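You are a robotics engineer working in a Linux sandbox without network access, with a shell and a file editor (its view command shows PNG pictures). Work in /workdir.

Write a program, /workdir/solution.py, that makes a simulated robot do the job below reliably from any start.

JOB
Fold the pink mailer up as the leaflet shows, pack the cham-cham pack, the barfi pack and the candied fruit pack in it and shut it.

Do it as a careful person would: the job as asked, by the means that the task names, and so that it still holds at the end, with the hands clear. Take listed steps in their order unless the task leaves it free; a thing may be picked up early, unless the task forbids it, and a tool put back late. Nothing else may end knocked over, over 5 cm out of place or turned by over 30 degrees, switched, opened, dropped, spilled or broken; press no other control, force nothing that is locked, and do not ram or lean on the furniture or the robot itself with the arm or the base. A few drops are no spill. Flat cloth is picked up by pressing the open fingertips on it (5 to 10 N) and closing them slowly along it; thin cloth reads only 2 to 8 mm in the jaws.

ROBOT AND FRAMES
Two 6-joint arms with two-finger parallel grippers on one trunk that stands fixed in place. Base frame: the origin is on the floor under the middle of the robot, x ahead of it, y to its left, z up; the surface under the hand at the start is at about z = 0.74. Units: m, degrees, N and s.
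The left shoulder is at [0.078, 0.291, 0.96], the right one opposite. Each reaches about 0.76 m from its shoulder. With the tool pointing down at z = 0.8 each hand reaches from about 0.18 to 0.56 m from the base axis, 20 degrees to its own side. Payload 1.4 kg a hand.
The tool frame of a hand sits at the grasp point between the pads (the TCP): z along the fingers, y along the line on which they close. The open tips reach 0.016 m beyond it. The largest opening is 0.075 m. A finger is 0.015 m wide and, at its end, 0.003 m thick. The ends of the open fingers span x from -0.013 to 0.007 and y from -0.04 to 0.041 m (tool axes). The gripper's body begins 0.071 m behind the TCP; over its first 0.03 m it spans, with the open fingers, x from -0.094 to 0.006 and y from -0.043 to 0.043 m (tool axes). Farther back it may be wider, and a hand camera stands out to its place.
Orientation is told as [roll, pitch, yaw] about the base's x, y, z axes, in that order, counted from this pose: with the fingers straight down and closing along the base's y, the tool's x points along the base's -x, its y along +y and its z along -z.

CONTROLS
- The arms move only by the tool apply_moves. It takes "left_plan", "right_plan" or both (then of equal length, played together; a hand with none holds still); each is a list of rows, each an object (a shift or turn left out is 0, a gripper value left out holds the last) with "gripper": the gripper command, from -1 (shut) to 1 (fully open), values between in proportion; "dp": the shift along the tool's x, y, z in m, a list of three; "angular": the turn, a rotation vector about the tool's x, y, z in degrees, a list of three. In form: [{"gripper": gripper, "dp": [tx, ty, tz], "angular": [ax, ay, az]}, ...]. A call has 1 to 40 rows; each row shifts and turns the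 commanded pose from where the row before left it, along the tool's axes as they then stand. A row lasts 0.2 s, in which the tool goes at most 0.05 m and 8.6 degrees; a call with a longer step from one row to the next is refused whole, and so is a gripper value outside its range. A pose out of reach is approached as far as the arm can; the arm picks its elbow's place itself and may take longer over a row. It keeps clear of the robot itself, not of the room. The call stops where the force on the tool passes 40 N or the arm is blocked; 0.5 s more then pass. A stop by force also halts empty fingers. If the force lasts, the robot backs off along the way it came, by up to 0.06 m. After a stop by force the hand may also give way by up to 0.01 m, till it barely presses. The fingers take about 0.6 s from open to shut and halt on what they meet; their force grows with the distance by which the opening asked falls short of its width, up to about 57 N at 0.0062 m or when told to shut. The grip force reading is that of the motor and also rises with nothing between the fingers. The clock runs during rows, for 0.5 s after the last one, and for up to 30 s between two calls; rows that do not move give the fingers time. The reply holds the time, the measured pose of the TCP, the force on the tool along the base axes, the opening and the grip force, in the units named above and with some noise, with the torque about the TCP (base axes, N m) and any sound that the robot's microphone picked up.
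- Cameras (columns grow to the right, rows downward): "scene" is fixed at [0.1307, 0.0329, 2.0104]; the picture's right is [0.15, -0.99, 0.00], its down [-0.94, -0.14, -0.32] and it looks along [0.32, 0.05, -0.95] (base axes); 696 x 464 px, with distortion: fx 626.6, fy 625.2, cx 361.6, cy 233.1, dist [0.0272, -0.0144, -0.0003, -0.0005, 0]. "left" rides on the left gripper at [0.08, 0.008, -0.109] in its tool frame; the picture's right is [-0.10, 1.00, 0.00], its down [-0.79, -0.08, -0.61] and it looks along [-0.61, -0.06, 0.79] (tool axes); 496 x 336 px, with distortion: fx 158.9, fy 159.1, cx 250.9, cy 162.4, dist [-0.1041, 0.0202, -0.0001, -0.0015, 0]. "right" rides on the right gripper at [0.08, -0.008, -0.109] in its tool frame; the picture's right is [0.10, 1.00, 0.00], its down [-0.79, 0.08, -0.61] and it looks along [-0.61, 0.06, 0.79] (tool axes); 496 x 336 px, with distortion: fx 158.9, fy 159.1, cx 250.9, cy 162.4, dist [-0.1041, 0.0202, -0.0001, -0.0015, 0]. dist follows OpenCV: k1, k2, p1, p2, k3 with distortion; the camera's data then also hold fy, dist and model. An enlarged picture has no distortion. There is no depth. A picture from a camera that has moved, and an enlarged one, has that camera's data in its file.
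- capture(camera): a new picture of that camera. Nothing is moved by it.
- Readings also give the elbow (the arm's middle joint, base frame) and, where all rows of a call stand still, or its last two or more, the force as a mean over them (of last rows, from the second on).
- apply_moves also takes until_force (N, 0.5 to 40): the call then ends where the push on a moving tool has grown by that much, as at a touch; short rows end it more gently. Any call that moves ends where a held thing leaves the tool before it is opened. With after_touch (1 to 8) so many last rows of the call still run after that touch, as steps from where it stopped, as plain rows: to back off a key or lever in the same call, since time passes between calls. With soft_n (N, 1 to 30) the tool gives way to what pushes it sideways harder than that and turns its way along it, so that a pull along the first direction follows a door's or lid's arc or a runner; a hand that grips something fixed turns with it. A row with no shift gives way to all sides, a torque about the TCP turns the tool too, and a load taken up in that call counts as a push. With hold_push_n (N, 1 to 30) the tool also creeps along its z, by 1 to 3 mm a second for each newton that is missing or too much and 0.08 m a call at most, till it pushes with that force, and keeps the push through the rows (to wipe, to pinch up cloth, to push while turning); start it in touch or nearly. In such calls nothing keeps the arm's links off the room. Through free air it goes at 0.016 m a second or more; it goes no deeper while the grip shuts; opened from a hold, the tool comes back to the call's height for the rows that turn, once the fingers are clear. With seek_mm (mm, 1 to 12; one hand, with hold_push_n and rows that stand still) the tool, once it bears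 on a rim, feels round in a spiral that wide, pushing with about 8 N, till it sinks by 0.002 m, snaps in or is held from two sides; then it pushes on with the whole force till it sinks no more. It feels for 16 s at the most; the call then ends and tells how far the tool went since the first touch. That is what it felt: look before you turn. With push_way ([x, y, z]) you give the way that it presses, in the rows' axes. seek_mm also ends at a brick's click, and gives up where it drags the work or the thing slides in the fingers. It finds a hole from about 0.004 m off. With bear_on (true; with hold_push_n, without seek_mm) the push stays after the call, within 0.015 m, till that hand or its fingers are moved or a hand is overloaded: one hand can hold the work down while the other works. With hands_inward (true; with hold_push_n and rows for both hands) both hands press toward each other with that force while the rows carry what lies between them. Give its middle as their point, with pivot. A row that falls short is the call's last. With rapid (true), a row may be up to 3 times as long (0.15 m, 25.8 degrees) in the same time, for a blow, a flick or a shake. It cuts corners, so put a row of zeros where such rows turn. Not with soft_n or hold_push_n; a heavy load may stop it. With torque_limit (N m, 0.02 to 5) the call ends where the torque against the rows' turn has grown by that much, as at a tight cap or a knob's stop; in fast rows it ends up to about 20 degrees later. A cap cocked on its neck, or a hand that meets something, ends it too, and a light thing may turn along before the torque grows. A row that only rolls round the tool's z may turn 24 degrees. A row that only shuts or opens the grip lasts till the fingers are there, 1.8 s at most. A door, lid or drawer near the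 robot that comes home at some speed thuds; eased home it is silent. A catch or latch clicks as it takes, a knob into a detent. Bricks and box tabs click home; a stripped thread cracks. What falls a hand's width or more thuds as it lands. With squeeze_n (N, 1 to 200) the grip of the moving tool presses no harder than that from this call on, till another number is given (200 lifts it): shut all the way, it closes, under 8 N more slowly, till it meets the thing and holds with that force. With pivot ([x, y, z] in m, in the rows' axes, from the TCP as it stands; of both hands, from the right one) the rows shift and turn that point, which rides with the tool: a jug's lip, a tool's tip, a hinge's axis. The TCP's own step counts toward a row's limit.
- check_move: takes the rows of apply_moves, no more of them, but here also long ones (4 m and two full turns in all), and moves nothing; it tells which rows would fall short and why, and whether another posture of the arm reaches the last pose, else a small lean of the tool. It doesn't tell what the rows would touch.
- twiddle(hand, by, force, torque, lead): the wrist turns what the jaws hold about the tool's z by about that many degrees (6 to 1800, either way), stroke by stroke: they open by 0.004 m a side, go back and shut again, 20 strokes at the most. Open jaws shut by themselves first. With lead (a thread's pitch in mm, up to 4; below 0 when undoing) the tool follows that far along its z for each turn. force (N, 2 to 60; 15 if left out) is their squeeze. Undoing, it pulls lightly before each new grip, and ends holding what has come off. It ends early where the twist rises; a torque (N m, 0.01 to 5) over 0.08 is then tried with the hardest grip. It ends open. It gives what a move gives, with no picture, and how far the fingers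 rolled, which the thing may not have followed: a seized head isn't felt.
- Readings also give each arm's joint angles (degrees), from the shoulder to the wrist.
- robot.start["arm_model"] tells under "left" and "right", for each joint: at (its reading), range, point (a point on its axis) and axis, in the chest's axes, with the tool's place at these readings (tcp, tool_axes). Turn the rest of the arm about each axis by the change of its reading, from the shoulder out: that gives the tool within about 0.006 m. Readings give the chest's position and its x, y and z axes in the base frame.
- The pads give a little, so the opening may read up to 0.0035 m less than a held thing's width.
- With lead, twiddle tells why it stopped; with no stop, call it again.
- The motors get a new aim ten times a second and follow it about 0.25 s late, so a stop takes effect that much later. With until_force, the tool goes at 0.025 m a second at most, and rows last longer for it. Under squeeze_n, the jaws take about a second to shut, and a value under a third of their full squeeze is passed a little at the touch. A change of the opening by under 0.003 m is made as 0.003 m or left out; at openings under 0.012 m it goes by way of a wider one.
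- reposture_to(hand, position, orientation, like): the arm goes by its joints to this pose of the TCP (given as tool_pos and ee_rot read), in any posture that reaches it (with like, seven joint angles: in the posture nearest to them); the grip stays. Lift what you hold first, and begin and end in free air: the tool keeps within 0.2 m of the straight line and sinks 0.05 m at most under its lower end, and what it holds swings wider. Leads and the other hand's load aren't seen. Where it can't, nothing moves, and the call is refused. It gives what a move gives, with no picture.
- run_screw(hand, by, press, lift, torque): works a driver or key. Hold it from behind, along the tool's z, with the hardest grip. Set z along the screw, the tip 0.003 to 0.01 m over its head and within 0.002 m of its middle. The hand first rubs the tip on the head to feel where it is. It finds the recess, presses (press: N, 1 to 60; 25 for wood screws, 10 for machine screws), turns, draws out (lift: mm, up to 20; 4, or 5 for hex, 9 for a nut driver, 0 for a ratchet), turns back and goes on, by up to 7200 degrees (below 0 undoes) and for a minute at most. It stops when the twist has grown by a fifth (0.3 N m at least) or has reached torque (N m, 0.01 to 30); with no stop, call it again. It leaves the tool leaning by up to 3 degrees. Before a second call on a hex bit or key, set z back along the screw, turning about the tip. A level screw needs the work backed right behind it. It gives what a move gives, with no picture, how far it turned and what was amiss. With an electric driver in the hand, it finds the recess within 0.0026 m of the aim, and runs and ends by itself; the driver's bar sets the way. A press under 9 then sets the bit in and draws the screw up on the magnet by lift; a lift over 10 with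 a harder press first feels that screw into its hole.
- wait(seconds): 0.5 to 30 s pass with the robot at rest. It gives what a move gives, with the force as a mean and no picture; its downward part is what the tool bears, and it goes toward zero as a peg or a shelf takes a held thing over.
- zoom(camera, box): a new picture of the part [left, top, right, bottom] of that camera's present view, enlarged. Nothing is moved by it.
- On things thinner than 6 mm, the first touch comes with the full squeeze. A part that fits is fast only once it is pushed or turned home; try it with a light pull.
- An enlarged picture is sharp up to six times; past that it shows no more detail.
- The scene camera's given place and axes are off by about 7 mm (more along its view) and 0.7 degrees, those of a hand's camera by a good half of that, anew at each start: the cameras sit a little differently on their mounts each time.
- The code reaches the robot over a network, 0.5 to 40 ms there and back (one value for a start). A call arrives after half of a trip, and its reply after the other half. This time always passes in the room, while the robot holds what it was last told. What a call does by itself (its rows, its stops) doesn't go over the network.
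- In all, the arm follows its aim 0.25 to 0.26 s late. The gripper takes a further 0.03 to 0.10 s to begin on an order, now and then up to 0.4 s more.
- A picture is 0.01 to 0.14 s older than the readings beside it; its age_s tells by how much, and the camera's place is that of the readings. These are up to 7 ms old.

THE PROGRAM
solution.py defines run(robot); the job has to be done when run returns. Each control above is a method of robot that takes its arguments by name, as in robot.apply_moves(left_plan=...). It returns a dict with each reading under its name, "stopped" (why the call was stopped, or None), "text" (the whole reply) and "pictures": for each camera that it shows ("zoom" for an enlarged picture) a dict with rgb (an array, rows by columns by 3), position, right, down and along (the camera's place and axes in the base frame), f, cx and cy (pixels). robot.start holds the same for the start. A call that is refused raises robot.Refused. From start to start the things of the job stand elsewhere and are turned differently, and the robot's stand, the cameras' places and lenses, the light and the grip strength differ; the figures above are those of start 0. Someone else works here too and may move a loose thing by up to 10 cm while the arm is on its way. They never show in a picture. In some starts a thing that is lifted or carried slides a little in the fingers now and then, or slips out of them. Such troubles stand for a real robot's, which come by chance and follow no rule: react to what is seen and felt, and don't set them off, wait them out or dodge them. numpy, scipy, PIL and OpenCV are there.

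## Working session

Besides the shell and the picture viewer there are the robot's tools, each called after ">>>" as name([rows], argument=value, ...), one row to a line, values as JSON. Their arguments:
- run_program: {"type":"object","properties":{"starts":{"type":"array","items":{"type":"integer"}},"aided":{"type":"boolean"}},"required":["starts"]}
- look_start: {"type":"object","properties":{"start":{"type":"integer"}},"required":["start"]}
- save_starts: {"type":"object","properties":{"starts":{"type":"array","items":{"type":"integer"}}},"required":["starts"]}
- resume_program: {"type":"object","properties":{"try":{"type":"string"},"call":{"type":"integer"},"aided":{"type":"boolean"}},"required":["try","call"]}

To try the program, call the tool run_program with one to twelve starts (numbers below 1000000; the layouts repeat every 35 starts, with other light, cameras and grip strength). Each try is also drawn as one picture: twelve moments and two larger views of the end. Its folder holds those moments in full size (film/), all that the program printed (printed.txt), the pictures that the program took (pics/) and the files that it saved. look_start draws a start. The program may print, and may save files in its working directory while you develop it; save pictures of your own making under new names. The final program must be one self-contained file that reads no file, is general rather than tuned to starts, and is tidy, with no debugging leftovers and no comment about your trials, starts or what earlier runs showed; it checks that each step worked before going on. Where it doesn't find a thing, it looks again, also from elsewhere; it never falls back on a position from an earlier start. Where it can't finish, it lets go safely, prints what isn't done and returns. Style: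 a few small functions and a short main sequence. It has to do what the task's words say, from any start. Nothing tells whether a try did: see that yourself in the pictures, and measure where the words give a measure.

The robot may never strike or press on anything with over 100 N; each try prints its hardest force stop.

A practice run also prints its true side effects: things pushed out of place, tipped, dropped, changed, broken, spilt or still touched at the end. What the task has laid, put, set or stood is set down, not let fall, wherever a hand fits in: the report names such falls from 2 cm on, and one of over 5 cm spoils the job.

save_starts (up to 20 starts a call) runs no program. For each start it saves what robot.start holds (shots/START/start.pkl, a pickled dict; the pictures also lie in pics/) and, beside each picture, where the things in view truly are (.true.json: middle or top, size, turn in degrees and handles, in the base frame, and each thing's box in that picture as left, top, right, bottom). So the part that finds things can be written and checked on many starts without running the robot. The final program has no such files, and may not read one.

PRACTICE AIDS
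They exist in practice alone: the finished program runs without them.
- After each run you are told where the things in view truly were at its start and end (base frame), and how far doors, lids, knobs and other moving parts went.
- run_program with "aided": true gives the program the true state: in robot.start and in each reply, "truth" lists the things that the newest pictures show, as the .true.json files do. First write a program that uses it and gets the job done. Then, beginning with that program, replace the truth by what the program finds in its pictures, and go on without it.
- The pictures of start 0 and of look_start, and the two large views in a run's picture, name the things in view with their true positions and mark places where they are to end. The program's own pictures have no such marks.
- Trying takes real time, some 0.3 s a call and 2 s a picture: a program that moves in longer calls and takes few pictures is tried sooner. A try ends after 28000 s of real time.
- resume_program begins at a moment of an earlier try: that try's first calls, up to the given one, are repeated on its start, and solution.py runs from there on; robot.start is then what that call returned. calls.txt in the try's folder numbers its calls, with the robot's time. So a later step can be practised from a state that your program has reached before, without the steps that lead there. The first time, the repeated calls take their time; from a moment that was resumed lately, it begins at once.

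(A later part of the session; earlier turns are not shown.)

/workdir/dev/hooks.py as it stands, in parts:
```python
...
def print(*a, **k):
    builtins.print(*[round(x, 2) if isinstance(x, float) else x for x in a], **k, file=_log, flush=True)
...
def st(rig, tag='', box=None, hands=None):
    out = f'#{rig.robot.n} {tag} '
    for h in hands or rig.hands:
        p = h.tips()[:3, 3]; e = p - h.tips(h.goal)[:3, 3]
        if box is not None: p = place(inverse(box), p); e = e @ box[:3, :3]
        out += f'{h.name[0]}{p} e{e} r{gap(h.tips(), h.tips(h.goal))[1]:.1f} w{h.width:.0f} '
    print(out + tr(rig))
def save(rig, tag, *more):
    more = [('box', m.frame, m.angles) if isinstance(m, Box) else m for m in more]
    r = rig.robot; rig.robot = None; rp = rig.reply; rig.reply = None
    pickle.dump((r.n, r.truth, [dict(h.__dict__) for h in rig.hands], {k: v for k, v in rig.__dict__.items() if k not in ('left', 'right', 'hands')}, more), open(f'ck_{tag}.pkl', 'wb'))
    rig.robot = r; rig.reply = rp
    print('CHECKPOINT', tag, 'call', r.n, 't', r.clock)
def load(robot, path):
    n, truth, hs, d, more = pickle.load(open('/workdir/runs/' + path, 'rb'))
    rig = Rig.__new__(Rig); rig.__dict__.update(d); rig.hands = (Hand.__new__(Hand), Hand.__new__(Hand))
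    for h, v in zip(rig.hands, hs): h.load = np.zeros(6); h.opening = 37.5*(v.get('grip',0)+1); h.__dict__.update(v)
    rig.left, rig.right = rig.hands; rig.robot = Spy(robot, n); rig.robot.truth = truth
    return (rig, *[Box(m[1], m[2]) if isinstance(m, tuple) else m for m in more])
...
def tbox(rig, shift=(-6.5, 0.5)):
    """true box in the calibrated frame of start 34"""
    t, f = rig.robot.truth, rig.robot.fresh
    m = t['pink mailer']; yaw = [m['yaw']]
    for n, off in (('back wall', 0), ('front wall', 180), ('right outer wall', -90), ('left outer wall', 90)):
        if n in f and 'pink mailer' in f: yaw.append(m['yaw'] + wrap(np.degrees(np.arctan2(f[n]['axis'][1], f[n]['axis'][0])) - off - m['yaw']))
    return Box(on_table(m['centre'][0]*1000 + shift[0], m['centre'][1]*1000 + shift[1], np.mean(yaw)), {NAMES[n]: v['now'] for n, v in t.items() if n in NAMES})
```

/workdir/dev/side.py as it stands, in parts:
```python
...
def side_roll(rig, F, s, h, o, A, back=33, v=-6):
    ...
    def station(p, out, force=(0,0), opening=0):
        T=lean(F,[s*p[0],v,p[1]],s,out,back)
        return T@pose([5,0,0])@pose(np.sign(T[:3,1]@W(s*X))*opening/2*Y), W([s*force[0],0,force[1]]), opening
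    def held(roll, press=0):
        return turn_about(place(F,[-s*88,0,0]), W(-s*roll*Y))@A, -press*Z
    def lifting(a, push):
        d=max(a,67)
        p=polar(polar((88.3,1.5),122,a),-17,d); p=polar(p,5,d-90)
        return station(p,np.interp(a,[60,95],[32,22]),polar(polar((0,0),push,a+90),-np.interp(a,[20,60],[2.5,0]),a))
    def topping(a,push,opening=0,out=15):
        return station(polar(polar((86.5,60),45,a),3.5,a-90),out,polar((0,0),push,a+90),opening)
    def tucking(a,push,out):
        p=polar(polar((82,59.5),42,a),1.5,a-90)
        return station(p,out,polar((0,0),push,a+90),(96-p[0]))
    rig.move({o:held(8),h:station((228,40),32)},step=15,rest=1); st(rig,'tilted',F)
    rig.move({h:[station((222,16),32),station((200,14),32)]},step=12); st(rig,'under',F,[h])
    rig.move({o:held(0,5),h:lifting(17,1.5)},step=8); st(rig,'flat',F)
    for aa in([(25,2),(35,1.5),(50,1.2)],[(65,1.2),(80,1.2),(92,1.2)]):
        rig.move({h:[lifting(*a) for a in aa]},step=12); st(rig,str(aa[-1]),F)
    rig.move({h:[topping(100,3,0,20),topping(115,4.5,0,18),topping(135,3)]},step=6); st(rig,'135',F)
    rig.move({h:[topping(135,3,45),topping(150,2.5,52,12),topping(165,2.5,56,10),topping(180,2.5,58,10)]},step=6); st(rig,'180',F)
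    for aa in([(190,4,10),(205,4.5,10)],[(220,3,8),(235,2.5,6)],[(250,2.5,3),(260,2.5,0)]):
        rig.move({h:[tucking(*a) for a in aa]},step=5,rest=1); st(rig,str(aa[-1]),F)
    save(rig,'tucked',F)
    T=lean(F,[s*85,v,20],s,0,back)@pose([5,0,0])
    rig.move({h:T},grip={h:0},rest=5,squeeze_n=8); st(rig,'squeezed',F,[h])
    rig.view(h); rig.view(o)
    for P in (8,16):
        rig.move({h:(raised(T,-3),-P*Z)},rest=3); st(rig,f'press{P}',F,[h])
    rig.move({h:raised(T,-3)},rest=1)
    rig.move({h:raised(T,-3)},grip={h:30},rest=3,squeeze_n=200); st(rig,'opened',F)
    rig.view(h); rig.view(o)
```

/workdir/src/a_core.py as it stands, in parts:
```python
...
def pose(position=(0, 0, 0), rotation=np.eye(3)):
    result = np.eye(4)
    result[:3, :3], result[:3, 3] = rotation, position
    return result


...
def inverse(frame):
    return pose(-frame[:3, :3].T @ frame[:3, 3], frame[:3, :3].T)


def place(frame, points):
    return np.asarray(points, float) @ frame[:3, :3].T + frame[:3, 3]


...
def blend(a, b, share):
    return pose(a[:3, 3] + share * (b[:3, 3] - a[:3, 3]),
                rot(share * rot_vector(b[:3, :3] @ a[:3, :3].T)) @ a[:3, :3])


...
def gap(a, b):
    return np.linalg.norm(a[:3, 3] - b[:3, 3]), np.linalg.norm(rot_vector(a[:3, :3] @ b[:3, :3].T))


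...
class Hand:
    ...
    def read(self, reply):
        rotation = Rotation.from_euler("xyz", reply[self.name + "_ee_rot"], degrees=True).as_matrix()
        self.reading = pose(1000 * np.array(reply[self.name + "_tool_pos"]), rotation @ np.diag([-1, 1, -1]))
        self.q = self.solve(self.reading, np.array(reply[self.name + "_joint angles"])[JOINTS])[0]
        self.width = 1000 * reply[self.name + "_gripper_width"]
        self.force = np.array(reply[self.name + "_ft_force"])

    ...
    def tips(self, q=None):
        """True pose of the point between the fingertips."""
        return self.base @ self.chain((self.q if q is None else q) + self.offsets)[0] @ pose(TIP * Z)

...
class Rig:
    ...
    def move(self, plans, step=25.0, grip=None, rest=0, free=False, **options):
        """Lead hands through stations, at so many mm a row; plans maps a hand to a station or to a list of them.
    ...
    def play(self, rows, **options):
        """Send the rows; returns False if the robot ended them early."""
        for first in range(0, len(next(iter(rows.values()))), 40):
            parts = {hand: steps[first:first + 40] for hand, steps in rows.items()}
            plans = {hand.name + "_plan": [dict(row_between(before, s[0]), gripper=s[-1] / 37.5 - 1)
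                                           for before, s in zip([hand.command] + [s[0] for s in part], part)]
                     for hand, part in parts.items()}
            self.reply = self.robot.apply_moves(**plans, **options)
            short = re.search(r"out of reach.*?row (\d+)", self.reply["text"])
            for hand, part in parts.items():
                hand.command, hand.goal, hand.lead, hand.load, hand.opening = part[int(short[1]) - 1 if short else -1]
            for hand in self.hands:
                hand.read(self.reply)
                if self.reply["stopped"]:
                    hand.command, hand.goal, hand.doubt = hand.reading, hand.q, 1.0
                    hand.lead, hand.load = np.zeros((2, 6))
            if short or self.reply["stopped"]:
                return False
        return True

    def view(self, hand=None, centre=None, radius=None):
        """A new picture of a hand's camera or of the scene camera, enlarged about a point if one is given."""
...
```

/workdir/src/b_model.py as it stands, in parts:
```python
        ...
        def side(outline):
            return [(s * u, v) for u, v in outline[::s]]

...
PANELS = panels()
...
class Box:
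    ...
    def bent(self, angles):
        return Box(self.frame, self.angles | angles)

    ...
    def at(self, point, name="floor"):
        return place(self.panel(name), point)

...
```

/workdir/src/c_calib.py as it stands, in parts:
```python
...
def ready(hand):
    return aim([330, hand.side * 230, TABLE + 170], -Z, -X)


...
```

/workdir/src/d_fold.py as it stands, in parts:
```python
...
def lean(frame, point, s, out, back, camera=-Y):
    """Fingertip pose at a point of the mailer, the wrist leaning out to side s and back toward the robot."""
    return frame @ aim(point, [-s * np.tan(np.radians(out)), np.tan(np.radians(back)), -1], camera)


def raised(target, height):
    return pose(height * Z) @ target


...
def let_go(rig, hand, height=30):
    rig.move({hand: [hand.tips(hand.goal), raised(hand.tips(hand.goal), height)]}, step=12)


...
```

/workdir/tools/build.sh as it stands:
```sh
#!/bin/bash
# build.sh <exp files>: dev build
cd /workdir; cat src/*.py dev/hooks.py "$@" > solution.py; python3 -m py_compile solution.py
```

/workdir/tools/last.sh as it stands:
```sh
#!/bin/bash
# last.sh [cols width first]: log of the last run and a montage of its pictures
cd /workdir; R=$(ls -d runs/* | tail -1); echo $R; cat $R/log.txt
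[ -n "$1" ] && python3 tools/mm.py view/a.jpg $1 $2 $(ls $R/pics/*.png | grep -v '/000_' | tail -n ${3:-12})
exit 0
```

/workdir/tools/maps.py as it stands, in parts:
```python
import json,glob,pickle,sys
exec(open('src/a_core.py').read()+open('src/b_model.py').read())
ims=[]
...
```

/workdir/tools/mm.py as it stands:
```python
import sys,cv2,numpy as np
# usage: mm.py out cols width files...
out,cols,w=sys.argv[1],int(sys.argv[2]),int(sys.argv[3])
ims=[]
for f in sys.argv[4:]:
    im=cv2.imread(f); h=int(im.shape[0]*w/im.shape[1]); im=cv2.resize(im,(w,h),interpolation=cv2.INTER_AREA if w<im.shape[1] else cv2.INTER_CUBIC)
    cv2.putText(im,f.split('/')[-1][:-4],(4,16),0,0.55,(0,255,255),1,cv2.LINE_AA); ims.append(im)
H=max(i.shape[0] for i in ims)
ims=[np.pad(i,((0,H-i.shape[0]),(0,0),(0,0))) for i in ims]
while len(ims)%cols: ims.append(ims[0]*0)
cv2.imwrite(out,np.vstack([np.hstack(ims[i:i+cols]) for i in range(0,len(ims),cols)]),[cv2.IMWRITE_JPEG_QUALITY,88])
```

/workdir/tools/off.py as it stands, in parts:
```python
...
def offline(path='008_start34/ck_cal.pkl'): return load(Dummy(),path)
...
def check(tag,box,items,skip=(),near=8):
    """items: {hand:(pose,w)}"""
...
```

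```bash
cd /workdir
python3 - <<'E'
p='dev/side.py'; s=open(p).read()
old=s[s.index("    rig.move({o:held(8)"):]
new='''    rig.move({o:held(8),h:station((228,40),32)},step=15,rest=1)
    rig.move({h:[station((222,16),32),station((200,14),32)]},step=12); st(rig,'under',F,[h])
    rig.move({o:held(0,5),h:lifting(17,1.5)},step=8)
    rig.move({h:[lifting(*a) for a in[(25,2),(35,1.5),(50,1.2),(65,1.2),(80,1.2),(92,1.2)]]},step=12); st(rig,'raised',F)
    rig.move({h:[topping(100,3,0,20),topping(115,4.5,0,18),topping(135,3),topping(135,3,45),topping(150,2.5,52,12),topping(165,2.5,56,10),topping(180,2.5,58,10)]},step=6); st(rig,'180',F)
    rig.move({h:[tucking(*a) for a in[(190,3,10),(205,3,10),(220,2.5,8),(235,2.5,6),(250,2.5,3),(258,2.5,0)]]},step=5,rest=1); st(rig,'tucked',F,[h])
    T=lean(F,[s*85,v,14],s,0,back)@pose([5,0,0])
    rig.move({h:T},grip={h:0},rest=4); st(rig,'squeezed',F,[h])
    rig.move({h:(T,-12*Z)},rest=1); st(rig,'pressed',F,[h])
    rig.move({h:(T,-12*Z)},grip={h:14},rest=3); st(rig,'eased',F,[h])
    rig.move({h:T},grip={h:30},rest=1); st(rig,'opened',F,[h])
    P=lean(F,[s*83.5,-8,61],s,0,4,s*X)
    rig.move({h:[T@pose(-60*Z),raised(lean(F,[s*100,v,61],s,5,20),35),raised(P,25)]},free=True); st(rig,'off',F,[h])
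    rig.move({h:raised(P,25)},grip={h:0},rest=2)
    rig.move({h:[P,(P,-20*Z)]},step=8,rest=2); st(rig,'clicked',F,[h])
    let_go(rig,h,30); st(rig,'off',F)
'''
s=s.replace(old,new); open(p,'w').write(s)
E
cat > dev/e28.py <<'E'
def exp(robot):
    rig,b=load(robot,'037_start34/ck_held.pkl'); L,R=rig.hands
    F=b.frame; A=L.tips(L.goal)
    side_roll(rig,F,1,R,L,A)
    F=tbox(rig).frame
    rig.move({L:A},grip={L:30},rest=2); rig.move({L:[A@pose(-55*Z),lean(F,[-200,-8,90],-1,30,33)]},free=True); st(rig,'Loff',F)
    F=tbox(rig).frame
    A=lean(F,[85,10,18],1,0,42)
    rig.move({R:[lean(F,[100,-15,95],1,5,25),A@pose(-65*Z)]},grip={R:36},free=True); rig.move({R:A},step=12); rig.move({R:A},grip={R:0},rest=3); st(rig,'gripA',F)
    save(rig,'held2',F)
    side_roll(rig,F,-1,L,R,A)
    rig.move({R:A},grip={R:30},rest=2); rig.move({R:[A@pose(-65*Z),ready(R)],L:[L.tips(L.goal),ready(L)]},free=True); st(rig,'done',F)
    rig.view(R); rig.view(L)
    save(rig,'sides',tbox(rig))
E
tools/build.sh dev/side.py dev/e28.py
```

```text
(no output)
```

>>> resume_program(try="037_start34", call=143, aided=true)

```text
start 34: the program ran to its end; ended at 359 s after 37 calls; force stops 0; side effects: none; picture: runs/042_start34/film.png
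truly, at the start (base frame, m): pink mailer middle [0.412, -0.018, 0.741], turned -97.0 degrees; cham-cham pack middle [0.368, -0.308, 0.752], turned -166.0 degrees; pink mailer inside top [0.416, -0.018, 0.743], turned -97.0 degrees; barfi pack middle [0.47, 0.261, 0.75], turned 16.0 degrees; candied fruit pack middle [0.538, -0.327, 0.75], turned 36.0 degrees; pink mailer left front ear middle [0.347, 0.099, 0.741], turned to -0.0 degrees (shut 90.0, open 0.0); pink mailer front wall middle [0.333, -0.007, 0.741], turned to 0.0 degrees (shut 90.0, open 0.0); pink mailer left outer wall middle [0.427, 0.099, 0.741], turned to -0.0 degrees (shut 90.0, open 0.0); pink mailer left wall top middle [0.431, 0.131, 0.741], turned to -0.0 degrees (shut 90.0, open 0.0); pink mailer left inner wall middle [0.435, 0.162, 0.741], turned to -0.0 degrees (shut 90.0, open 0.0); pink mailer right front ear middle [0.321, -0.114, 0.741], turned to -0.0 degrees (shut 90.0, open 0.0); pink mailer left back ear middle [0.504, 0.079, 0.741], turned to 0.0 degrees (shut 90.0, open 0.0); pink mailer right inner wall middle [0.39, -0.197, 0.741], turned to -0.0 degrees (shut 90.0, open 0.0); pink mailer right wall top middle [0.394, -0.166, 0.741], turned to -0.0 degrees (shut 90.0, open 0.0); pink mailer right outer wall middle [0.398, -0.134, 0.741], turned to -0.0 degrees (shut 90.0, open 0.0); pink mailer back wall middle [0.492, -0.028, 0.741], turned to -0.0 degrees (shut 90.0, open 0.0)
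truly, at the end (base frame, m): pink mailer middle [0.41, 0.009, 0.741], turned -101.0 degrees; cham-cham pack middle [0.368, -0.308, 0.752], turned -166.0 degrees; pink mailer inside top [0.414, 0.008, 0.743], turned -101.0 degrees; barfi pack middle [0.47, 0.261, 0.75], turned 16.0 degrees; candied fruit pack middle [0.538, -0.327, 0.75], turned 36.0 degrees; pink mailer right wall top middle [0.395, -0.075, 0.801], turned to 73.4 degrees (shut 90.0, open 0.0); pink mailer left front ear middle [0.394, 0.102, 0.772], turned to 80.7 degrees (shut 90.0, open 0.0); pink mailer right lid wing middle [0.459, -0.1, 0.848], turned to 0.6 degrees (shut 90.0, open 0.0); pink mailer right front ear middle [0.362, -0.069, 0.772], turned to 89.4 degrees (shut 90.0, open 0.0); pink mailer right outer wall middle [0.394, -0.078, 0.771], turned to 89.7 degrees (shut 90.0, open 0.0); pink mailer right inner wall middle [0.395, -0.072, 0.773], turned to 105.6 degrees (shut 90.0, open 0.0); pink mailer left inner wall middle [0.443, 0.187, 0.742], turned to 0.0 degrees (shut 90.0, open 0.0); pink mailer left wall top middle [0.438, 0.156, 0.742], turned to 0.5 degrees (shut 90.0, open 0.0); pink mailer left lid wing middle [0.495, 0.093, 0.848], turned to 1.0 degrees (shut 90.0, open 0.0); pink mailer right back ear middle [0.428, -0.081, 0.772], turned to 89.4 degrees (shut 90.0, open 0.0); pink mailer left outer wall middle [0.432, 0.124, 0.742], turned to 0.1 degrees (shut 90.0, open 0.0)
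truly, parts that move: pink mailer left front ear turns from 90 (shut) to 0 (open) degrees: -0 at the start, -0 to 92.7 on the way, 80.7 at the end; pink mailer front wall turns from 90 (shut) to 0 (open) degrees: 0 at the start, 0 to 83.8 on the way, 81.7 at the end; pink mailer left outer wall turns from 90 (shut) to 0 (open) degrees: -0 at the start, -0 to 6.1 on the way, 0.1 at the end; pink mailer left wall top turns from 90 (shut) to 0 (open) degrees: -0 at the start, -0 to 0.6 on the way, 0.5 at the end; pink mailer left inner wall turns from 90 (shut) to 0 (open) degrees: -0 at the start, -0 to 0.1 on the way, 0 at the end; pink mailer right front ear turns from 90 (shut) to 0 (open) degrees: -0 at the start, -0 to 91.4 on the way, 89.4 at the end; pink mailer left back ear turns from 90 (shut) to 0 (open) degrees: 0 at the start, 0 to 92.6 on the way, 89.9 at the end; pink mailer right inner wall turns from 90 (shut) to 0 (open) degrees: -0 at the start, -0 to 108.6 on the way, 105.6 at the end
```

```bash
cd /workdir && tools/last.sh 2 700 2
```

```text
runs/042_start34
#145 under r[200.4 -12.3  10.2] e[ 1.6 -1.9 -1.8] r0.7 w0 [388 7 753 y-90 t7] B89 F84 lbe90 lfe90 lw1 lo6
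#147 raised l[-88.7   6.6  14.6] e[-3.7 -3.4 -3.4] r1.0 w2 r[ 85.3  -9.7 105.5] e[-3.3  0.6  1.3] r0.9 w0 [387 9 741 y-90 t0] B89 F84 lbe91 lfe92 lo1 rbe90 rfe91 ri6 ro87 rt7
#148 180 l[-88.6   6.7  14.7] e[-3.6 -3.3 -3.4] r1.0 w2 r[ 66.9 -13.4  53. ] e[-2.7 -3.2 -2.8] r1.0 w59 [387 10 741 y-91 t0] B89 F84 lbe92 lfe92 lo1 rbe92 rfe91 ri13 ro88 rt90
#149 tucked r[81.7 -9.9 18.3] e[-2.2  0.3  2.3] r0.3 w24 [388 5 741 y-90 t0] F84 lbe90 lfe90 lw1 lo1 rbe90 rfe90 ri71 ro89 rt92
#150 squeezed r[85.4 -9.3 17.6] e[0.4 0.8 6.3] r0.8 w9 [388 8 741 y-90 t0] B89 F84 lbe91 lfe91 lo1 rbe90 rfe90 ri108 ro90 rt72
#151 pressed r[ 84.3 -12.   15.8] e[-0.7 -1.8  4.5] r0.3 w9 [388 8 741 y-90 t0] B89 F84 lbe91 lfe91 lo1 rbe90 rfe90 ri109 ro90 rt72
#152 eased r[ 86.  -19.1   6.6] e[ 1.  -9.  -4.6] r2.1 w14 [388 8 741 y-90 t0] B89 F83 lbe91 lfe91 lo1 rbe90 rfe90 ri106 ro90 rt73
#153 opened r[ 93.2 -16.9   9.1] e[ 8.2 -6.7 -2.2] r2.2 w30 [388 8 741 y-90 t0] B89 F83 lbe91 lfe91 lo1 rbe90 rfe90 ri105 ro90 rt74
  TEXT 154 right hand out of reach, approached as far as the arm can: row 16 (row 16: the arm would meet the other arm; short by 0.002 m and 7.0 degrees)
#154 off r[116.3   1.   98.5] e[28.   8.4  9.6] r12.5 w30 [394 19 741 y-88 t0] B89 F83 lbe93 lfe93 lo1 rfe90 ri104 ro90 rt75
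  TEXT 155 right hand out of reach, approached as far as the arm can: row 1 (row 1: the arm would meet the other arm; short by 0.001 m and 7.0 degrees)
  TEXT 156 right hand out of reach, approached as far as the arm can: row 1 (row 1: the arm would meet the other arm; short by 0.007 m and 5.0 degrees)
#156 clicked r[ 89.4 -10.5  89.8] e[ 3.3 -2.8  8.5] r18.3 w0 [395 13 741 y-87 t0] B89 lbe90 lfe90 lo1 rbe90 rfe90 ri104 ro90 rt75
#157 off l[-91.8   8.   14.6] e[-6.8 -2.  -3.4] r2.4 w2 r[ 92.  -10.1 119.8] e[ 5.8 -2.4  8.4] r18.0 w0 [394 12 741 y-87 t0] B89 F83 lbe90 lfe90 lw1 lo1 rfe90 ri104 rt75
#159 Loff l[-200.8   -8.2   89. ] e[-0.8 -0.2 -1. ] r0.2 w30 r[ 98.  -18.8 120. ] e[ 5.5 -2.5  8.7] r18.0 w0 [393 12 741 y-87 t0] lfe90 lw1 rbe90 rfe89 ri104 ro90 rt75
#162 gripA l[-200.7   -7.1   89.3] e[-0.7 -0.1 -0.7] r0.2 w30 r[88.9 10.6 26.2] e[3.9 0.6 8.2] r15.5 w9 [416 14 747 y-102 t4] B81 F83 L-1 rbe90 rfe89 ri106 ro90 rt75
CHECKPOINT held2 call 162 t 328.0
#164 under l[-199.3  -12.7   11. ] e[-0.6 -2.4 -1. ] r0.4 w0 [414 12 759 y-102 t11] B81 F83 rbe89 rfe89 ri106 ro90 rt75
#166 raised l[-81.9  -9.4 107.3] e[6.7 0.9 3. ] r1.7 w0 r[85.8  6.8 24.4] e[ 0.8 -3.2  6.4] r15.1 w9 [415 14 746 y-102 t3] B81 F83 lbe90 lfe90 rbe89 rfe89 ri105 ro90 rt75
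#167 180 l[-70.7 -14.1  52.5] e[-1.1 -3.9 -3.3] r1.0 w56 r[86.1  6.7 24.3] e[ 1.1 -3.3  6.3] r14.8 w9 [414 13 745 y-102 t3] B81 F83 lbe90 lfe90 rbe89 rfe89 ri106 ro90 rt75
#168 tucked l[-84.    6.3  28. ] e[-0.1 16.5 12. ] r4.6 w24 [411 13 742 y-101 t1] B81 F82 lbe90 lfe92 rbe89 rfe89 ri106 ro90 rt74
#169 squeezed l[-90.8   9.3  27.9] e[-5.8 19.5 16.6] r5.2 w3 [410 9 741 y-100 t0] B81 F82 lbe90 lfe75 rbe89 rfe89 ri106 ro90 rt74
  TEXT 170 left hand out of reach, approached as far as the arm can: row 1 (row 1: the arm would meet the other arm; short by 0.012 m and 2.0 degrees)
#170 pressed l[-90.8   9.3  27.9] e[-5.8 19.5 16.6] r5.2 w3 [410 9 741 y-100 t0] B81 F82 lbe90 lfe75 rbe89 rfe89 ri106 ro90 rt74
  TEXT 171 left hand out of reach, approached as far as the arm can: row 1 (row 1: the arm would meet the other arm; short by 0.011 m and 2.0 degrees)
#171 eased l[-85.8   9.   23.7] e[-0.8 19.2 12.4] r4.8 w14 [410 9 742 y-100 t0] B81 F82 lbe90 lfe75 rbe89 rfe89 ri106 ro90 rt74
#172 opened l[-80.6   8.   24.6] e[ 4.4 18.2 13.3] r4.8 w30 [410 9 742 y-100 t0] B81 F82 lbe90 lfe76 rbe89 rfe89 ri106 ro90 rt74
  TEXT 173 left hand out of reach, approached as far as the arm can: row 16 (row 16: the arm would meet the other arm; short by 0.001 m and 5.0 degrees)
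#173 off l[-81.6   2.1 103.2] e[ 6.6  9.5 14.3] r7.5 w30 [410 10 743 y-100 t1] B81 F82 lbe90 lfe81 lw1 rbe89 rfe89 ri106 ro90 rt74
  TEXT 174 left hand out of reach, approached as far as the arm can: row 1 (row 1: the arm would meet the other arm; short by 0.001 m and 7.0 degrees)
  TEXT 175 left hand out of reach, approached as far as the arm can: row 1 (row 1: the arm would meet the other arm; short by 0.006 m and 5.0 degrees)
#175 clicked l[-81.4   2.4 103.2] e[ 4.7 10.1 21.8] r17.7 w0 [410 10 743 y-100 t1] B81 F82 lbe90 lfe81 lw1 rbe89 rfe89 ri106 ro90 rt74
#176 off l[-85.1  -0.9 134.6] e[ 1.1  6.8 23.3] r17.7 w0 r[89.4  5.7 24.3] e[ 4.4 -4.3  6.3] r14.0 w9 [411 10 743 y-100 t1] B81 F82 lbe90 lfe81 lw1 L-1 rbe89 rfe89 ri106 ro90 rt74
#178 done l[-208.6  -77.5  171.5] e[ 11.5 -32.1   1.5] r18.1 w0 r[ 229.4 -110.1  163.8] e[ -9.9 -41.4  -6.2] r15.5 w30 [410 9 741 y-101 t0] lbe90 lfe81 lw1 rbe89 rfe89 ri106 ro90 rt73
CHECKPOINT sides call 180 t 358.6
real 162.81 cpu 1.53
```

```bash
cd /workdir && cat > /tmp/t2.py <<'E'
exec(open('/workdir/tools/off.py').read())
rig,b=offline('037_start34/ck_held.pkl'); L,R=rig.hands; F=b.frame
b=b.bent({'back':90,('outer',1):90,('top',1):75,('inner',1):105,('back ear',-1):90,('back ear',1):90})
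A=L.tips(L.goal); s=1; sk=[('back ear',-1),('front ear',-1)]
P=raised(lean(F,[s*83.5,-8,61],s,0,4,s*X),25); P0=raised(lean(F,[s*100,-6,61],s,5,20),35)
for t in(0,.25,.5,.75,1): check(t,b,{R:(blend(P0,P,t),30),L:(A,3)},skip=sk)
for out,back,cam in((8,0,X),(8,-5,X),(0,0,-X),(0,10,-X),(5,20,X-Y),(5,20,-X-Y),(0,25,-Y)):
    check(f'{out} {back} {cam}',b,{R:(lean(F,[83.5,-8,61],1,out,back,cam),0),L:(A,3)},skip=sk)
check('sq',b,{R:(lean(F,[85,-6,14],1,0,33),9),L:(A,3)},skip=list(PANELS))
E
python3 /tmp/t2.py
```

```text
0: r[33, 20, 111, 28, 97, 29] flap:carriage1 l[41, 28, 131, -14, 116, 30] hands carriage/wrist 86
0.25: r[35, 24, 105, 33, 94, 8] flap:carriage0 l[41, 28, 131, -14, 116, 30] hands carriage/body 75
0.5: r[37, 28, 99, 39, 92, -12] lid:finger7 flap:finger0 l[41, 28, 131, -14, 116, 30] hands carriage/body 42
0.75: r[39, 32, 94, 45, 92, -32] lid:carriage6 flap:carriage0 l[41, 28, 131, -14, 116, 30] hands body/wrist 30
1: r[42, 35, 91, 50, 93, -52] l[41, 28, 131, -14, 116, 30] hands body/wrist 28
8 0 [1. 0. 0.]: r[38, 35, 96, 43, 84, -56] l[41, 28, 131, -14, 116, 30] hands carriage/body 41
8 -5 [1. 0. 0.]: r[37, 39, 90, 50, 81, -57] lid:body7 flap:body6 l[41, 28, 131, -14, 116, 30] hands carriage/body 41
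0 0 [-1. -0. -0.]: r[30, 30, 105, 44, 90, 115] MISS4 l[41, 28, 131, -14, 116, 30] hands camera/wrist 10
0 10 [-1. -0. -0.]: r[33, 24, 116, 31, 95, 115] MISS9 l[41, 28, 131, -14, 116, 30] hands camera/wrist 17
5 20 [ 1. -1.  0.]: r[41, 27, 110, 23, 99, -11] lid:carriage2 flap:carriage0 l[41, 28, 131, -14, 116, 30] hands body/body 36
5 20 [-1. -1. -0.]: r[33, 21, 121, 17, 97, 74] l[41, 28, 131, -14, 116, 30] hands camera/wrist 65
0 25 [-0. -1. -0.]: r[39, 25, 114, 20, 106, 33] lid:finger3 flap:carriage0 l[41, 28, 131, -14, 116, 30] hands wrist/wrist 64
sq: r[42, 29, 124, -1, 111, 33] l[41, 28, 131, -14, 116, 30] hands wrist/wrist 34
```

```bash
cd /workdir
python3 - <<'E'
p='src/a_core.py'; s=open(p).read()
old=s[s.index('            short = re.search'):s.index('            for hand in self.hands:\n                hand.read(self.reply)')]
new='''            short = re.search(r"(\\w+) hand out of reach.*?row (\\d+).*?short by ([\\d.]+) m and ([\\d.]+) deg", self.reply["text"])
            for hand, part in parts.items():
                part = part[:int(short[2])] if short else part
                before = part[-2][0] if len(part) > 1 else hand.command
                hand.command, hand.goal, hand.lead, hand.load, hand.opening = part[-1]
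                if short and short[1] == hand.name:
                    missing = np.array([1000 * float(short[3]), float(short[4])]) / np.maximum(gap(before, hand.command), 1)
                    hand.command, hand.doubt = blend(hand.command, before, min(1, missing.max())), 1.0
'''
s=s.replace(old,new); open(p,'w').write(s)
p='dev/side.py'; s=open(p).read()
old=s[s.index("    rig.move({h:(T,-12*Z)},rest=1)"):]
new='''    rig.move({h:(T,-10*Z)},rest=1)
    rig.move({h:(T,-10*Z)},grip={h:14},rest=2); st(rig,'eased',F,[h])
    rig.move({h:[(T,(),14),(T,(),30),T@pose(-65*Z),lean(F,[s*120,-45,95],s,5,30)]},grip={h:30},free=True); st(rig,'off',F,[h])
def click(rig,F,s,h):
    P=lean(F,[s*83.5,-20,61],s,0,2,s*X)
    rig.move({h:[lean(F,[s*100,-45,90],s,0,2,s*X),raised(P,20)]},grip={h:0},free=True)
    rig.move({h:[P,(P,-20*Z)]},step=8,rest=2); st(rig,'clicked',F,[h])
    rig.move({h:[P,raised(P,20),lean(F,[s*100,-45,90],s,0,2,s*X)]},step=15); st(rig,'off',F)
'''
s=s.replace(old,new); open(p,'w').write(s)
E
cat > dev/e28.py <<'E'
def exp(robot):
    rig,b=load(robot,'037_start34/ck_held.pkl'); L,R=rig.hands
    F=b.frame; A=L.tips(L.goal)
    side_roll(rig,F,1,R,L,A); rig.view(R)
    rig.move({L:A},grip={L:30},rest=2); rig.move({L:[A@pose(-55*Z),lean(F,[-200,-8,90],-1,30,33)]},free=True); st(rig,'Loff',F)
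    F=tbox(rig).frame
    click(rig,F,1,R)
    F=tbox(rig).frame
    A=lean(F,[85,10,18],1,0,42)
    rig.move({R:[lean(F,[100,-45,85],1,5,35),A@pose(-65*Z)]},grip={R:36},free=True); rig.move({R:A},step=12); rig.move({R:A},grip={R:0},rest=3); st(rig,'gripA',F)
    save(rig,'held2',F)
    side_roll(rig,F,-1,L,R,A)
    rig.move({R:A},grip={R:30},rest=2); rig.move({R:[A@pose(-65*Z),ready(R)]},free=True); st(rig,'done',F)
    click(rig,tbox(rig).frame,-1,L)
    rig.move({L:ready(L)},free=True)
    rig.view(R); rig.view(L)
    save(rig,'sides',tbox(rig))
E
tools/build.sh dev/side.py dev/e28.py
```

```text
(no output)
```

>>> resume_program(try="037_start34", call=143, aided=true)

```text
start 34: the program ran to its end; ended at 371 s after 37 calls; force stops 0; side effects: none; picture: runs/043_start34/film.png
truly, at the start (base frame, m): pink mailer middle [0.412, -0.018, 0.741], turned -97.0 degrees; cham-cham pack middle [0.368, -0.308, 0.752], turned -166.0 degrees; pink mailer inside top [0.416, -0.018, 0.743], turned -97.0 degrees; barfi pack middle [0.47, 0.261, 0.75], turned 16.0 degrees; candied fruit pack middle [0.538, -0.327, 0.75], turned 36.0 degrees; pink mailer left front ear middle [0.347, 0.099, 0.741], turned to -0.0 degrees (shut 90.0, open 0.0); pink mailer front wall middle [0.333, -0.007, 0.741], turned to 0.0 degrees (shut 90.0, open 0.0); pink mailer left outer wall middle [0.427, 0.099, 0.741], turned to -0.0 degrees (shut 90.0, open 0.0); pink mailer left wall top middle [0.431, 0.131, 0.741], turned to -0.0 degrees (shut 90.0, open 0.0); pink mailer left inner wall middle [0.435, 0.162, 0.741], turned to -0.0 degrees (shut 90.0, open 0.0); pink mailer right front ear middle [0.321, -0.114, 0.741], turned to -0.0 degrees (shut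 90.0, open 0.0); pink mailer left back ear middle [0.504, 0.079, 0.741], turned to 0.0 degrees (shut 90.0, open 0.0); pink mailer right inner wall middle [0.39, -0.197, 0.741], turned to -0.0 degrees (shut 90.0, open 0.0); pink mailer right wall top middle [0.394, -0.166, 0.741], turned to -0.0 degrees (shut 90.0, open 0.0); pink mailer right outer wall middle [0.398, -0.134, 0.741], turned to -0.0 degrees (shut 90.0, open 0.0); pink mailer back wall middle [0.492, -0.028, 0.741], turned to -0.0 degrees (shut 90.0, open 0.0)
truly, at the end (base frame, m): pink mailer middle [0.381, 0.063, 0.746], turned -95.0 degrees; cham-cham pack middle [0.368, -0.308, 0.752], turned -166.0 degrees; pink mailer inside top [0.385, 0.063, 0.747], turned -95.0 degrees; barfi pack middle [0.474, 0.27, 0.75], turned 8.0 degrees; candied fruit pack middle [0.538, -0.327, 0.75], turned 36.0 degrees; pink mailer left front ear middle [0.356, 0.15, 0.779], turned to 86.9 degrees (shut 90.0, open 0.0); pink mailer left inner wall middle [0.396, 0.243, 0.761], turned to 2.0 degrees (shut 90.0, open 0.0); pink mailer left wall top middle [0.393, 0.212, 0.756], turned to 2.0 degrees (shut 90.0, open 0.0); pink mailer left outer wall middle [0.391, 0.18, 0.752], turned to 2.6 degrees (shut 90.0, open 0.0); pink mailer left back ear middle [0.446, 0.14, 0.784], turned to 91.3 degrees (shut 90.0, open 0.0); pink mailer right inner wall middle [0.369, -0.077, 0.783], turned to 60.3 degrees (shut 90.0, open 0.0); pink mailer front wall middle [0.326, 0.066, 0.774], turned to 84.1 degrees (shut 90.0, open 0.0); pink mailer right wall top middle [0.369, -0.084, 0.754], turned to 38.9 degrees (shut 90.0, open 0.0); pink mailer left lid wing middle [0.523, 0.146, 0.819], turned to 1.0 degrees (shut 90.0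, open 0.0); pink mailer right outer wall middle [0.371, -0.054, 0.746], turned to 12.4 degrees (shut 90.0, open 0.0); pink mailer right front ear middle [0.34, -0.027, 0.771], turned to 73.0 degrees (shut 90.0, open 0.0)
truly, parts that move: pink mailer left front ear turns from 90 (shut) to 0 (open) degrees: -0 at the start, -0 to 91.6 on the way, 86.9 at the end; pink mailer front wall turns from 90 (shut) to 0 (open) degrees: 0 at the start, 0 to 92.8 on the way, 84.1 at the end; pink mailer left outer wall turns from 90 (shut) to 0 (open) degrees: -0 at the start, -2 to 10.2 on the way, 2.6 at the end; pink mailer left wall top turns from 90 (shut) to 0 (open) degrees: -0 at the start, -1.6 to 12.6 on the way, 2 at the end; pink mailer left inner wall turns from 90 (shut) to 0 (open) degrees: -0 at the start, -1.6 to 10.8 on the way, 2 at the end; pink mailer right front ear turns from 90 (shut) to 0 (open) degrees: -0 at the start, -0 to 107.3 on the way, 73 at the end; pink mailer left back ear turns from 90 (shut) to 0 (open) degrees: 0 at the start, 0 to 91.4 on the way, 91.3 at the end; pink mailer right inner wall turns from 90 (shut) to 0 (open) degrees: -0 at the start, -0 to 110.8 on the way, 60.3 at the end
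```

```bash
cd /workdir && tools/last.sh 3 600 3
```

```text
runs/043_start34
#145 under r[201.1 -12.8  11.2] e[ 2.4 -2.4 -0.8] r0.8 w0 [388 7 753 y-90 t7] B89 F84 lbe90 lfe90 lw1 lo6 lt1
#147 raised l[-88.9   6.1  14.8] e[-3.9 -3.9 -3.2] r1.1 w2 r[ 85.8  -9.7 104.7] e[-2.8  0.5  0.5] r0.8 w0 [388 9 741 y-90 t0] B89 lbe90 lfe90 lo1 lt1 rbe90 rfe91 ri6 ro87 rt7
#148 180 l[-88.8   6.3  14.8] e[-3.8 -3.7 -3.2] r1.0 w2 r[ 66.4 -13.5  53.4] e[-3.2 -3.3 -2.4] r1.1 w56 [388 10 741 y-90 t0] B89 F84 lbe91 lfe91 lo1 lt1 rbe91 rfe91 ri13 ro87 rt90
#149 tucked r[ 81.4 -11.   17.6] e[-2.5 -0.8  1.6] r0.4 w24 [389 6 741 y-89 t0] F84 lbe89 lfe89 lw1 lo1 lt1 rbe90 rfe90 ri72 ro89 rt91
#150 squeezed r[85.  -9.9 17. ] e[0.  0.3 5.7] r0.9 w9 [389 8 741 y-89 t0] F84 lbe90 lfe90 lw1 lo1 lt1 rbe90 rfe90 ri111 ro90 rt69
#152 eased r[ 83.7 -17.3   7.1] e[-1.3 -7.1 -4.2] r1.6 w14 [388 8 741 y-89 t0] F84 lbe90 lfe90 lw1 lo1 lt1 rbe89 rfe89 ri105 ro90 rt70
#153 off r[117.4 -43.2  97.6] e[-2.6  1.8  2.6] r0.6 w30 [385 7 741 y-91 t0] B90 F84 lbe91 lfe92 lw1 lo1 lt1 rfe88 ri61 ro51 rt50
#156 Loff l[-201.8   -7.7   90.3] e[-1.8  0.3  0.3] r0.5 w30 r[117.7 -43.2  97.5] e[-2.3  1.8  2.5] r0.5 w30 [384 7 741 y-91 t0] F84 lbe91 lfe92 lt1 rbe89 rfe88 ri61 ro51 rt50
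#158 clicked r[ 73.9 -22.   60. ] e[-9.6 -2.  -1. ] r2.5 w0 [384 7 741 y-91 t0] B38 F85 lbe91 lfe92 lt1 rbe99 rfe107 ri73 ro58 rt46
#159 off l[-199.7   -5.2   90.1] e[-1.8  0.6  0.1] r0.4 w30 r[ 99.5 -46.3  90.7] e[-0.5 -1.3  0.7] r0.2 w0 [384 7 741 y-91 t0] B38 F84 lbe91 lfe92 lt1 rbe95 rfe92 ri61 ro51 rt47
#162 gripA l[-199.7   -5.1   90.3] e[-1.8  0.7  0.3] r0.5 w30 r[84.3 14.5 22. ] e[-0.7  4.5  4. ] r1.1 w2 [408 76 748 y-91 t4] F72 lbe91 lfe91 li-1 lt-1 rbe95 rfe73 ri50 ro4 rt41
CHECKPOINT held2 call 162 t 330.6
#164 under l[-212.5    0.8   13.3] e[-13.8  11.2   1.3] r3.7 w0 [414 67 742 y-93 t0] F72 lbe91 lfe91 li11 lo4 lt13 rbe95 rfe73 ri48 rt36
#166 raised l[-83.1  -9.7 107.8] e[5.5 0.6 3.6] r1.4 w0 r[93.1 13.1 20.2] e[8.1 3.1 2.2] r2.4 w2 [413 64 746 y-93 t3] B39 F72 lbe91 lfe91 lo2 lt2 rbe95 rfe73 ri59 ro3 rt34
#167 180 l[-73.8 -19.4  47.8] e[-4.3 -9.2 -8. ] r2.4 w59 r[93.  13.1 20.2] e[8.  3.1 2.2] r2.5 w2 [412 64 746 y-93 t3] B39 F71 lbe91 lfe91 lo3 lt2 rbe95 rfe73 ri60 ro3 rt33
#168 tucked l[-97.1 -16.2  11.9] e[-13.2  -6.   -4.1] r3.2 w24 [412 65 744 y-92 t2] B39 F59 lbe91 lfe91 lo6 lt2 rbe95 rfe73 ri60 ro2 rt33
#169 squeezed l[-90.5 -12.6  10.2] e[-5.5 -2.4 -1.1] r1.5 w0 [412 65 743 y-92 t1] B39 F61 lbe91 lfe91 lo7 lt2 rbe95 rfe73 ri60 ro1 rt33
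#171 eased l[-94.7 -16.2   6. ] e[-9.7 -6.  -5.3] r2.6 w14 [412 65 742 y-92 t0] B39 F61 lbe91 lfe91 lo10 lt3 rbe95 rfe73 ri60 rt32
#172 off l[-117.1  -42.5   98.3] e[2.9 2.5 3.3] r1.0 w30 [411 65 746 y-92 t3] F67 lbe91 lfe91 lo2 lt2 rbe95 rfe73 ri62 ro3 rt31
#174 done l[-117.6  -42.4   98.1] e[2.4 2.6 3.1] r1.0 w30 r[237.8 -42.7 169.9] e[-0.6  0.1 -0.1] r0.2 w30 [411 65 747 y-92 t3] B39 F68 lbe91 lfe91 li2 lo2 lt2 rbe95 rfe73 ri60 ro12
#176 clicked l[-83.2 -30.6  38.7] e[  0.3 -10.6 -22.3] r2.4 w0 [381 64 741 y-95 t0] B39 F93 lbe91 lfe91 li2 lw1 lo9 lt3 rbe95 rfe72
#177 off l[-100.9  -45.6   89.6] e[-0.9 -0.6 -0.4] r0.1 w0 r[297.9 -62.3 170.2] e[-0.2  0.7  0.2] r0.2 w30 [381 63 746 y-95 t3] B39 F84 lbe91 lfe87 li2 lw1 lo3 lt2 rfe73 ri60
CHECKPOINT sides call 180 t 370.6
real 156.24 cpu 1.27
```

```bash
cd /workdir && cat >> dev/hooks.py <<'E'
def tab(rig, tag, s, F=None):
    b=tbox(rig); p=place(inverse(b.frame),b.at([s*212.3,0,1.5],('inner',s))); h=rig.right if s>0 else rig.left
    print(f'#{rig.robot.n}',tag,[b.angles[n,s] for n in('outer','top','inner')],f'tab u{s*p[0]:.2f} z{p[2]:.2f} w{h.width:.1f}',place(inverse(b.frame),h.tips()[:3,3]))
E
cat > dev/e29.py <<'E'
def exp(robot):
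    rig,F=load(robot,'039_start34/ck_tucked.pkl'); L,R=rig.hands; h,o,s,v,back=R,L,1,-6,33
    W=lambda x: F[:3,:3]@np.asarray(x,float)
    T=lean(F,[s*84,v,16],s,0,back)@pose([5,0,0])
    rig.move({h:T},rest=1); tab(rig,'start',s)
    rig.move({h:T},grip={h:14},rest=2); tab(rig,'14',s)
    for f in (2,4,6,8):
        rig.move({h:[(T,W([s*(f-1),0,0])),(T,W([s*f,0,0]))]},rest=1); tab(rig,f'push {f}',s)
    for f in (4,2,0,-2):
        rig.move({h:[(T,W([s*(f+1),0,0])),(T,W([s*f,0,0]))]},rest=1); tab(rig,f'push {f}',s)
    rig.move({h:T},grip={h:0},rest=4); tab(rig,'shut',s)
    for w in (4,7.5,11,14,25):
        rig.move({h:T},grip={h:w},rest=2); tab(rig,f'w {w}',s)
E
tools/build.sh dev/side.py dev/e29.py
```

```text
(no output)
```

>>> resume_program(try="039_start34", call=153, aided=true)

```text
start 34: the program ran to its end; ended at 325 s after 16 calls; force stops 0; side effects: sweet box left front ear is still touched; sweet box left back ear is still touched; picture: runs/044_start34/film.png
truly, at the start (base frame, m): pink mailer middle [0.412, -0.018, 0.741], turned -97.0 degrees; cham-cham pack middle [0.368, -0.308, 0.752], turned -166.0 degrees; pink mailer inside top [0.416, -0.018, 0.743], turned -97.0 degrees; barfi pack middle [0.47, 0.261, 0.75], turned 16.0 degrees; candied fruit pack middle [0.538, -0.327, 0.75], turned 36.0 degrees; pink mailer left front ear middle [0.347, 0.099, 0.741], turned to -0.0 degrees (shut 90.0, open 0.0); pink mailer front wall middle [0.333, -0.007, 0.741], turned to 0.0 degrees (shut 90.0, open 0.0); pink mailer left outer wall middle [0.427, 0.099, 0.741], turned to -0.0 degrees (shut 90.0, open 0.0); pink mailer left wall top middle [0.431, 0.131, 0.741], turned to -0.0 degrees (shut 90.0, open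 0.0); pink mailer left inner wall middle [0.435, 0.162, 0.741], turned to -0.0 degrees (shut 90.0, open 0.0); pink mailer right front ear middle [0.321, -0.114, 0.741], turned to -0.0 degrees (shut 90.0, open 0.0); pink mailer left back ear middle [0.504, 0.079, 0.741], turned to 0.0 degrees (shut 90.0, open 0.0); pink mailer right inner wall middle [0.39, -0.197, 0.741], turned to -0.0 degrees (shut 90.0, open 0.0); pink mailer right wall top middle [0.394, -0.166, 0.741], turned to -0.0 degrees (shut 90.0, open 0.0); pink mailer right outer wall middle [0.398, -0.134, 0.741], turned to -0.0 degrees (shut 90.0, open 0.0); pink mailer back wall middle [0.492, -0.028, 0.741], turned to -0.0 degrees (shut 90.0, open 0.0)
truly, at the end (base frame, m): pink mailer middle [0.39, 0.005, 0.741], turned -88.0 degrees; cham-cham pack middle [0.368, -0.308, 0.752], turned -166.0 degrees; barfi pack middle [0.47, 0.261, 0.75], turned 16.0 degrees; candied fruit pack middle [0.538, -0.327, 0.75], turned 36.0 degrees; pink mailer right front ear middle [0.36, -0.081, 0.771], turned to 89.5 degrees (shut 90.0, open 0.0); pink mailer right outer wall middle [0.392, -0.084, 0.771], turned to 89.8 degrees (shut 90.0, open 0.0); pink mailer right inner wall middle [0.392, -0.077, 0.774], turned to 108.9 degrees (shut 90.0, open 0.0); pink mailer left back ear middle [0.417, 0.091, 0.769], turned to 88.8 degrees (shut 90.0, open 0.0); pink mailer left front ear middle [0.355, 0.089, 0.771], turned to 88.5 degrees (shut 90.0, open 0.0); pink mailer left outer wall middle [0.386, 0.122, 0.742], turned to 0.8 degrees (shut 90.0, open 0.0); pink mailer right wall top middle [0.392, -0.081, 0.801], turned to 69.6 degrees (shut 90.0, open 0.0); pink mailer left wall top middle [0.385, 0.154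, 0.742], turned to 0.7 degrees (shut 90.0, open 0.0); pink mailer front wall middle [0.335, 0.003, 0.77], turned to 83.6 degrees (shut 90.0, open 0.0); pink mailer left inner wall middle [0.385, 0.186, 0.743], turned to 0.1 degrees (shut 90.0, open 0.0); pink mailer left lid wing middle [0.44, 0.104, 0.85], turned to 1.1 degrees (shut 90.0, open 0.0); pink mailer back wall middle [0.442, 0.006, 0.771], turned to 89.1 degrees (shut 90.0, open 0.0)
truly, parts that move: pink mailer left front ear turns from 90 (shut) to 0 (open) degrees: -0 at the start, -0 to 89.2 on the way, 88.5 at the end; pink mailer front wall turns from 90 (shut) to 0 (open) degrees: 0 at the start, 0 to 83.8 on the way, 83.6 at the end; pink mailer left outer wall turns from 90 (shut) to 0 (open) degrees: -0 at the start, -0 to 0.9 on the way, 0.8 at the end; pink mailer left wall top turns from 90 (shut) to 0 (open) degrees: -0 at the start, -0 to 0.7 on the way, 0.7 at the end; pink mailer left inner wall turns from 90 (shut) to 0 (open) degrees: -0 at the start, -0 to 0.1 on the way, 0.1 at the end; pink mailer right front ear turns from 90 (shut) to 0 (open) degrees: -0 at the start, -0 to 90.2 on the way, 89.5 at the end; pink mailer left back ear turns from 90 (shut) to 0 (open) degrees: 0 at the start, 0 to 89.5 on the way, 88.8 at the end; pink mailer right inner wall turns from 90 (shut) to 0 (open) degrees: -0 at the start, -0 to 109 on the way, 108.9 at the end
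```

```bash
cd /workdir && tools/last.sh
```

```text
runs/044_start34
#154 start [89.1, 90.2, 73.2] tab u64.64 z3.31 w23.8 [ 79.8 -12.6  16.7]
#155 14 [90.1, 71.1, 102.8] tab u75.58 z3.02 w14.5 [ 84.  -13.3  17. ]
#156 push 2 [89.5, 71.7, 102.7] tab u76.09 z3.02 w14.3 [ 85.9 -12.7  16.6]
#157 push 4 [89.5, 71.7, 102.7] tab u76.09 z3.02 w14.3 [ 87.1 -12.8  16.2]
#158 push 6 [89.5, 71.4, 103.3] tab u76.41 z3.03 w14.5 [ 88.4 -13.1  16.2]
#159 push 8 [89.5, 71.2, 103.7] tab u76.62 z3.03 w14.5 [ 88.9 -14.1  15.7]
#160 push 4 [89.6, 71.1, 103.9] tab u76.73 z3.01 w14.5 [ 87.2 -12.8  16.3]
#161 push 2 [89.7, 70.9, 104.1] tab u76.73 z3.01 w14.3 [ 86.4 -12.5  16.2]
#162 push 0 [89.8, 70.7, 104.3] tab u76.74 z3.01 w14.3 [ 84.1 -13.1  16.4]
#163 push -2 [90.1, 70.4, 104.6] tab u76.74 z2.99 w14.3 [ 82.9 -13.1  16.5]
#164 shut [90.4, 71.3, 108.9] tab u82.06 z2.64 w8.8 [ 86.5 -12.8  16. ]
#165 w 4 [90.4, 71.3, 108.9] tab u82.06 z2.64 w8.8 [ 86.4 -12.8  16. ]
#166 w 7.5 [90.4, 71.4, 108.7] tab u81.95 z2.62 w9.5 [ 86.6 -12.6  16. ]
#167 w 11 [89.7, 70.9, 107.9] tab u80.64 z2.78 w12.1 [ 86.8 -11.2  14.8]
#168 w 14 [89.8, 69.6, 109.0] tab u80.49 z2.92 w14.3 [ 85.7 -11.9  14.5]
#169 w 25 [89.8, 69.6, 108.9] tab u80.38 z2.92 w25.3 [ 85.8 -12.8  12.5]
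real 55.04 cpu 0.72
```

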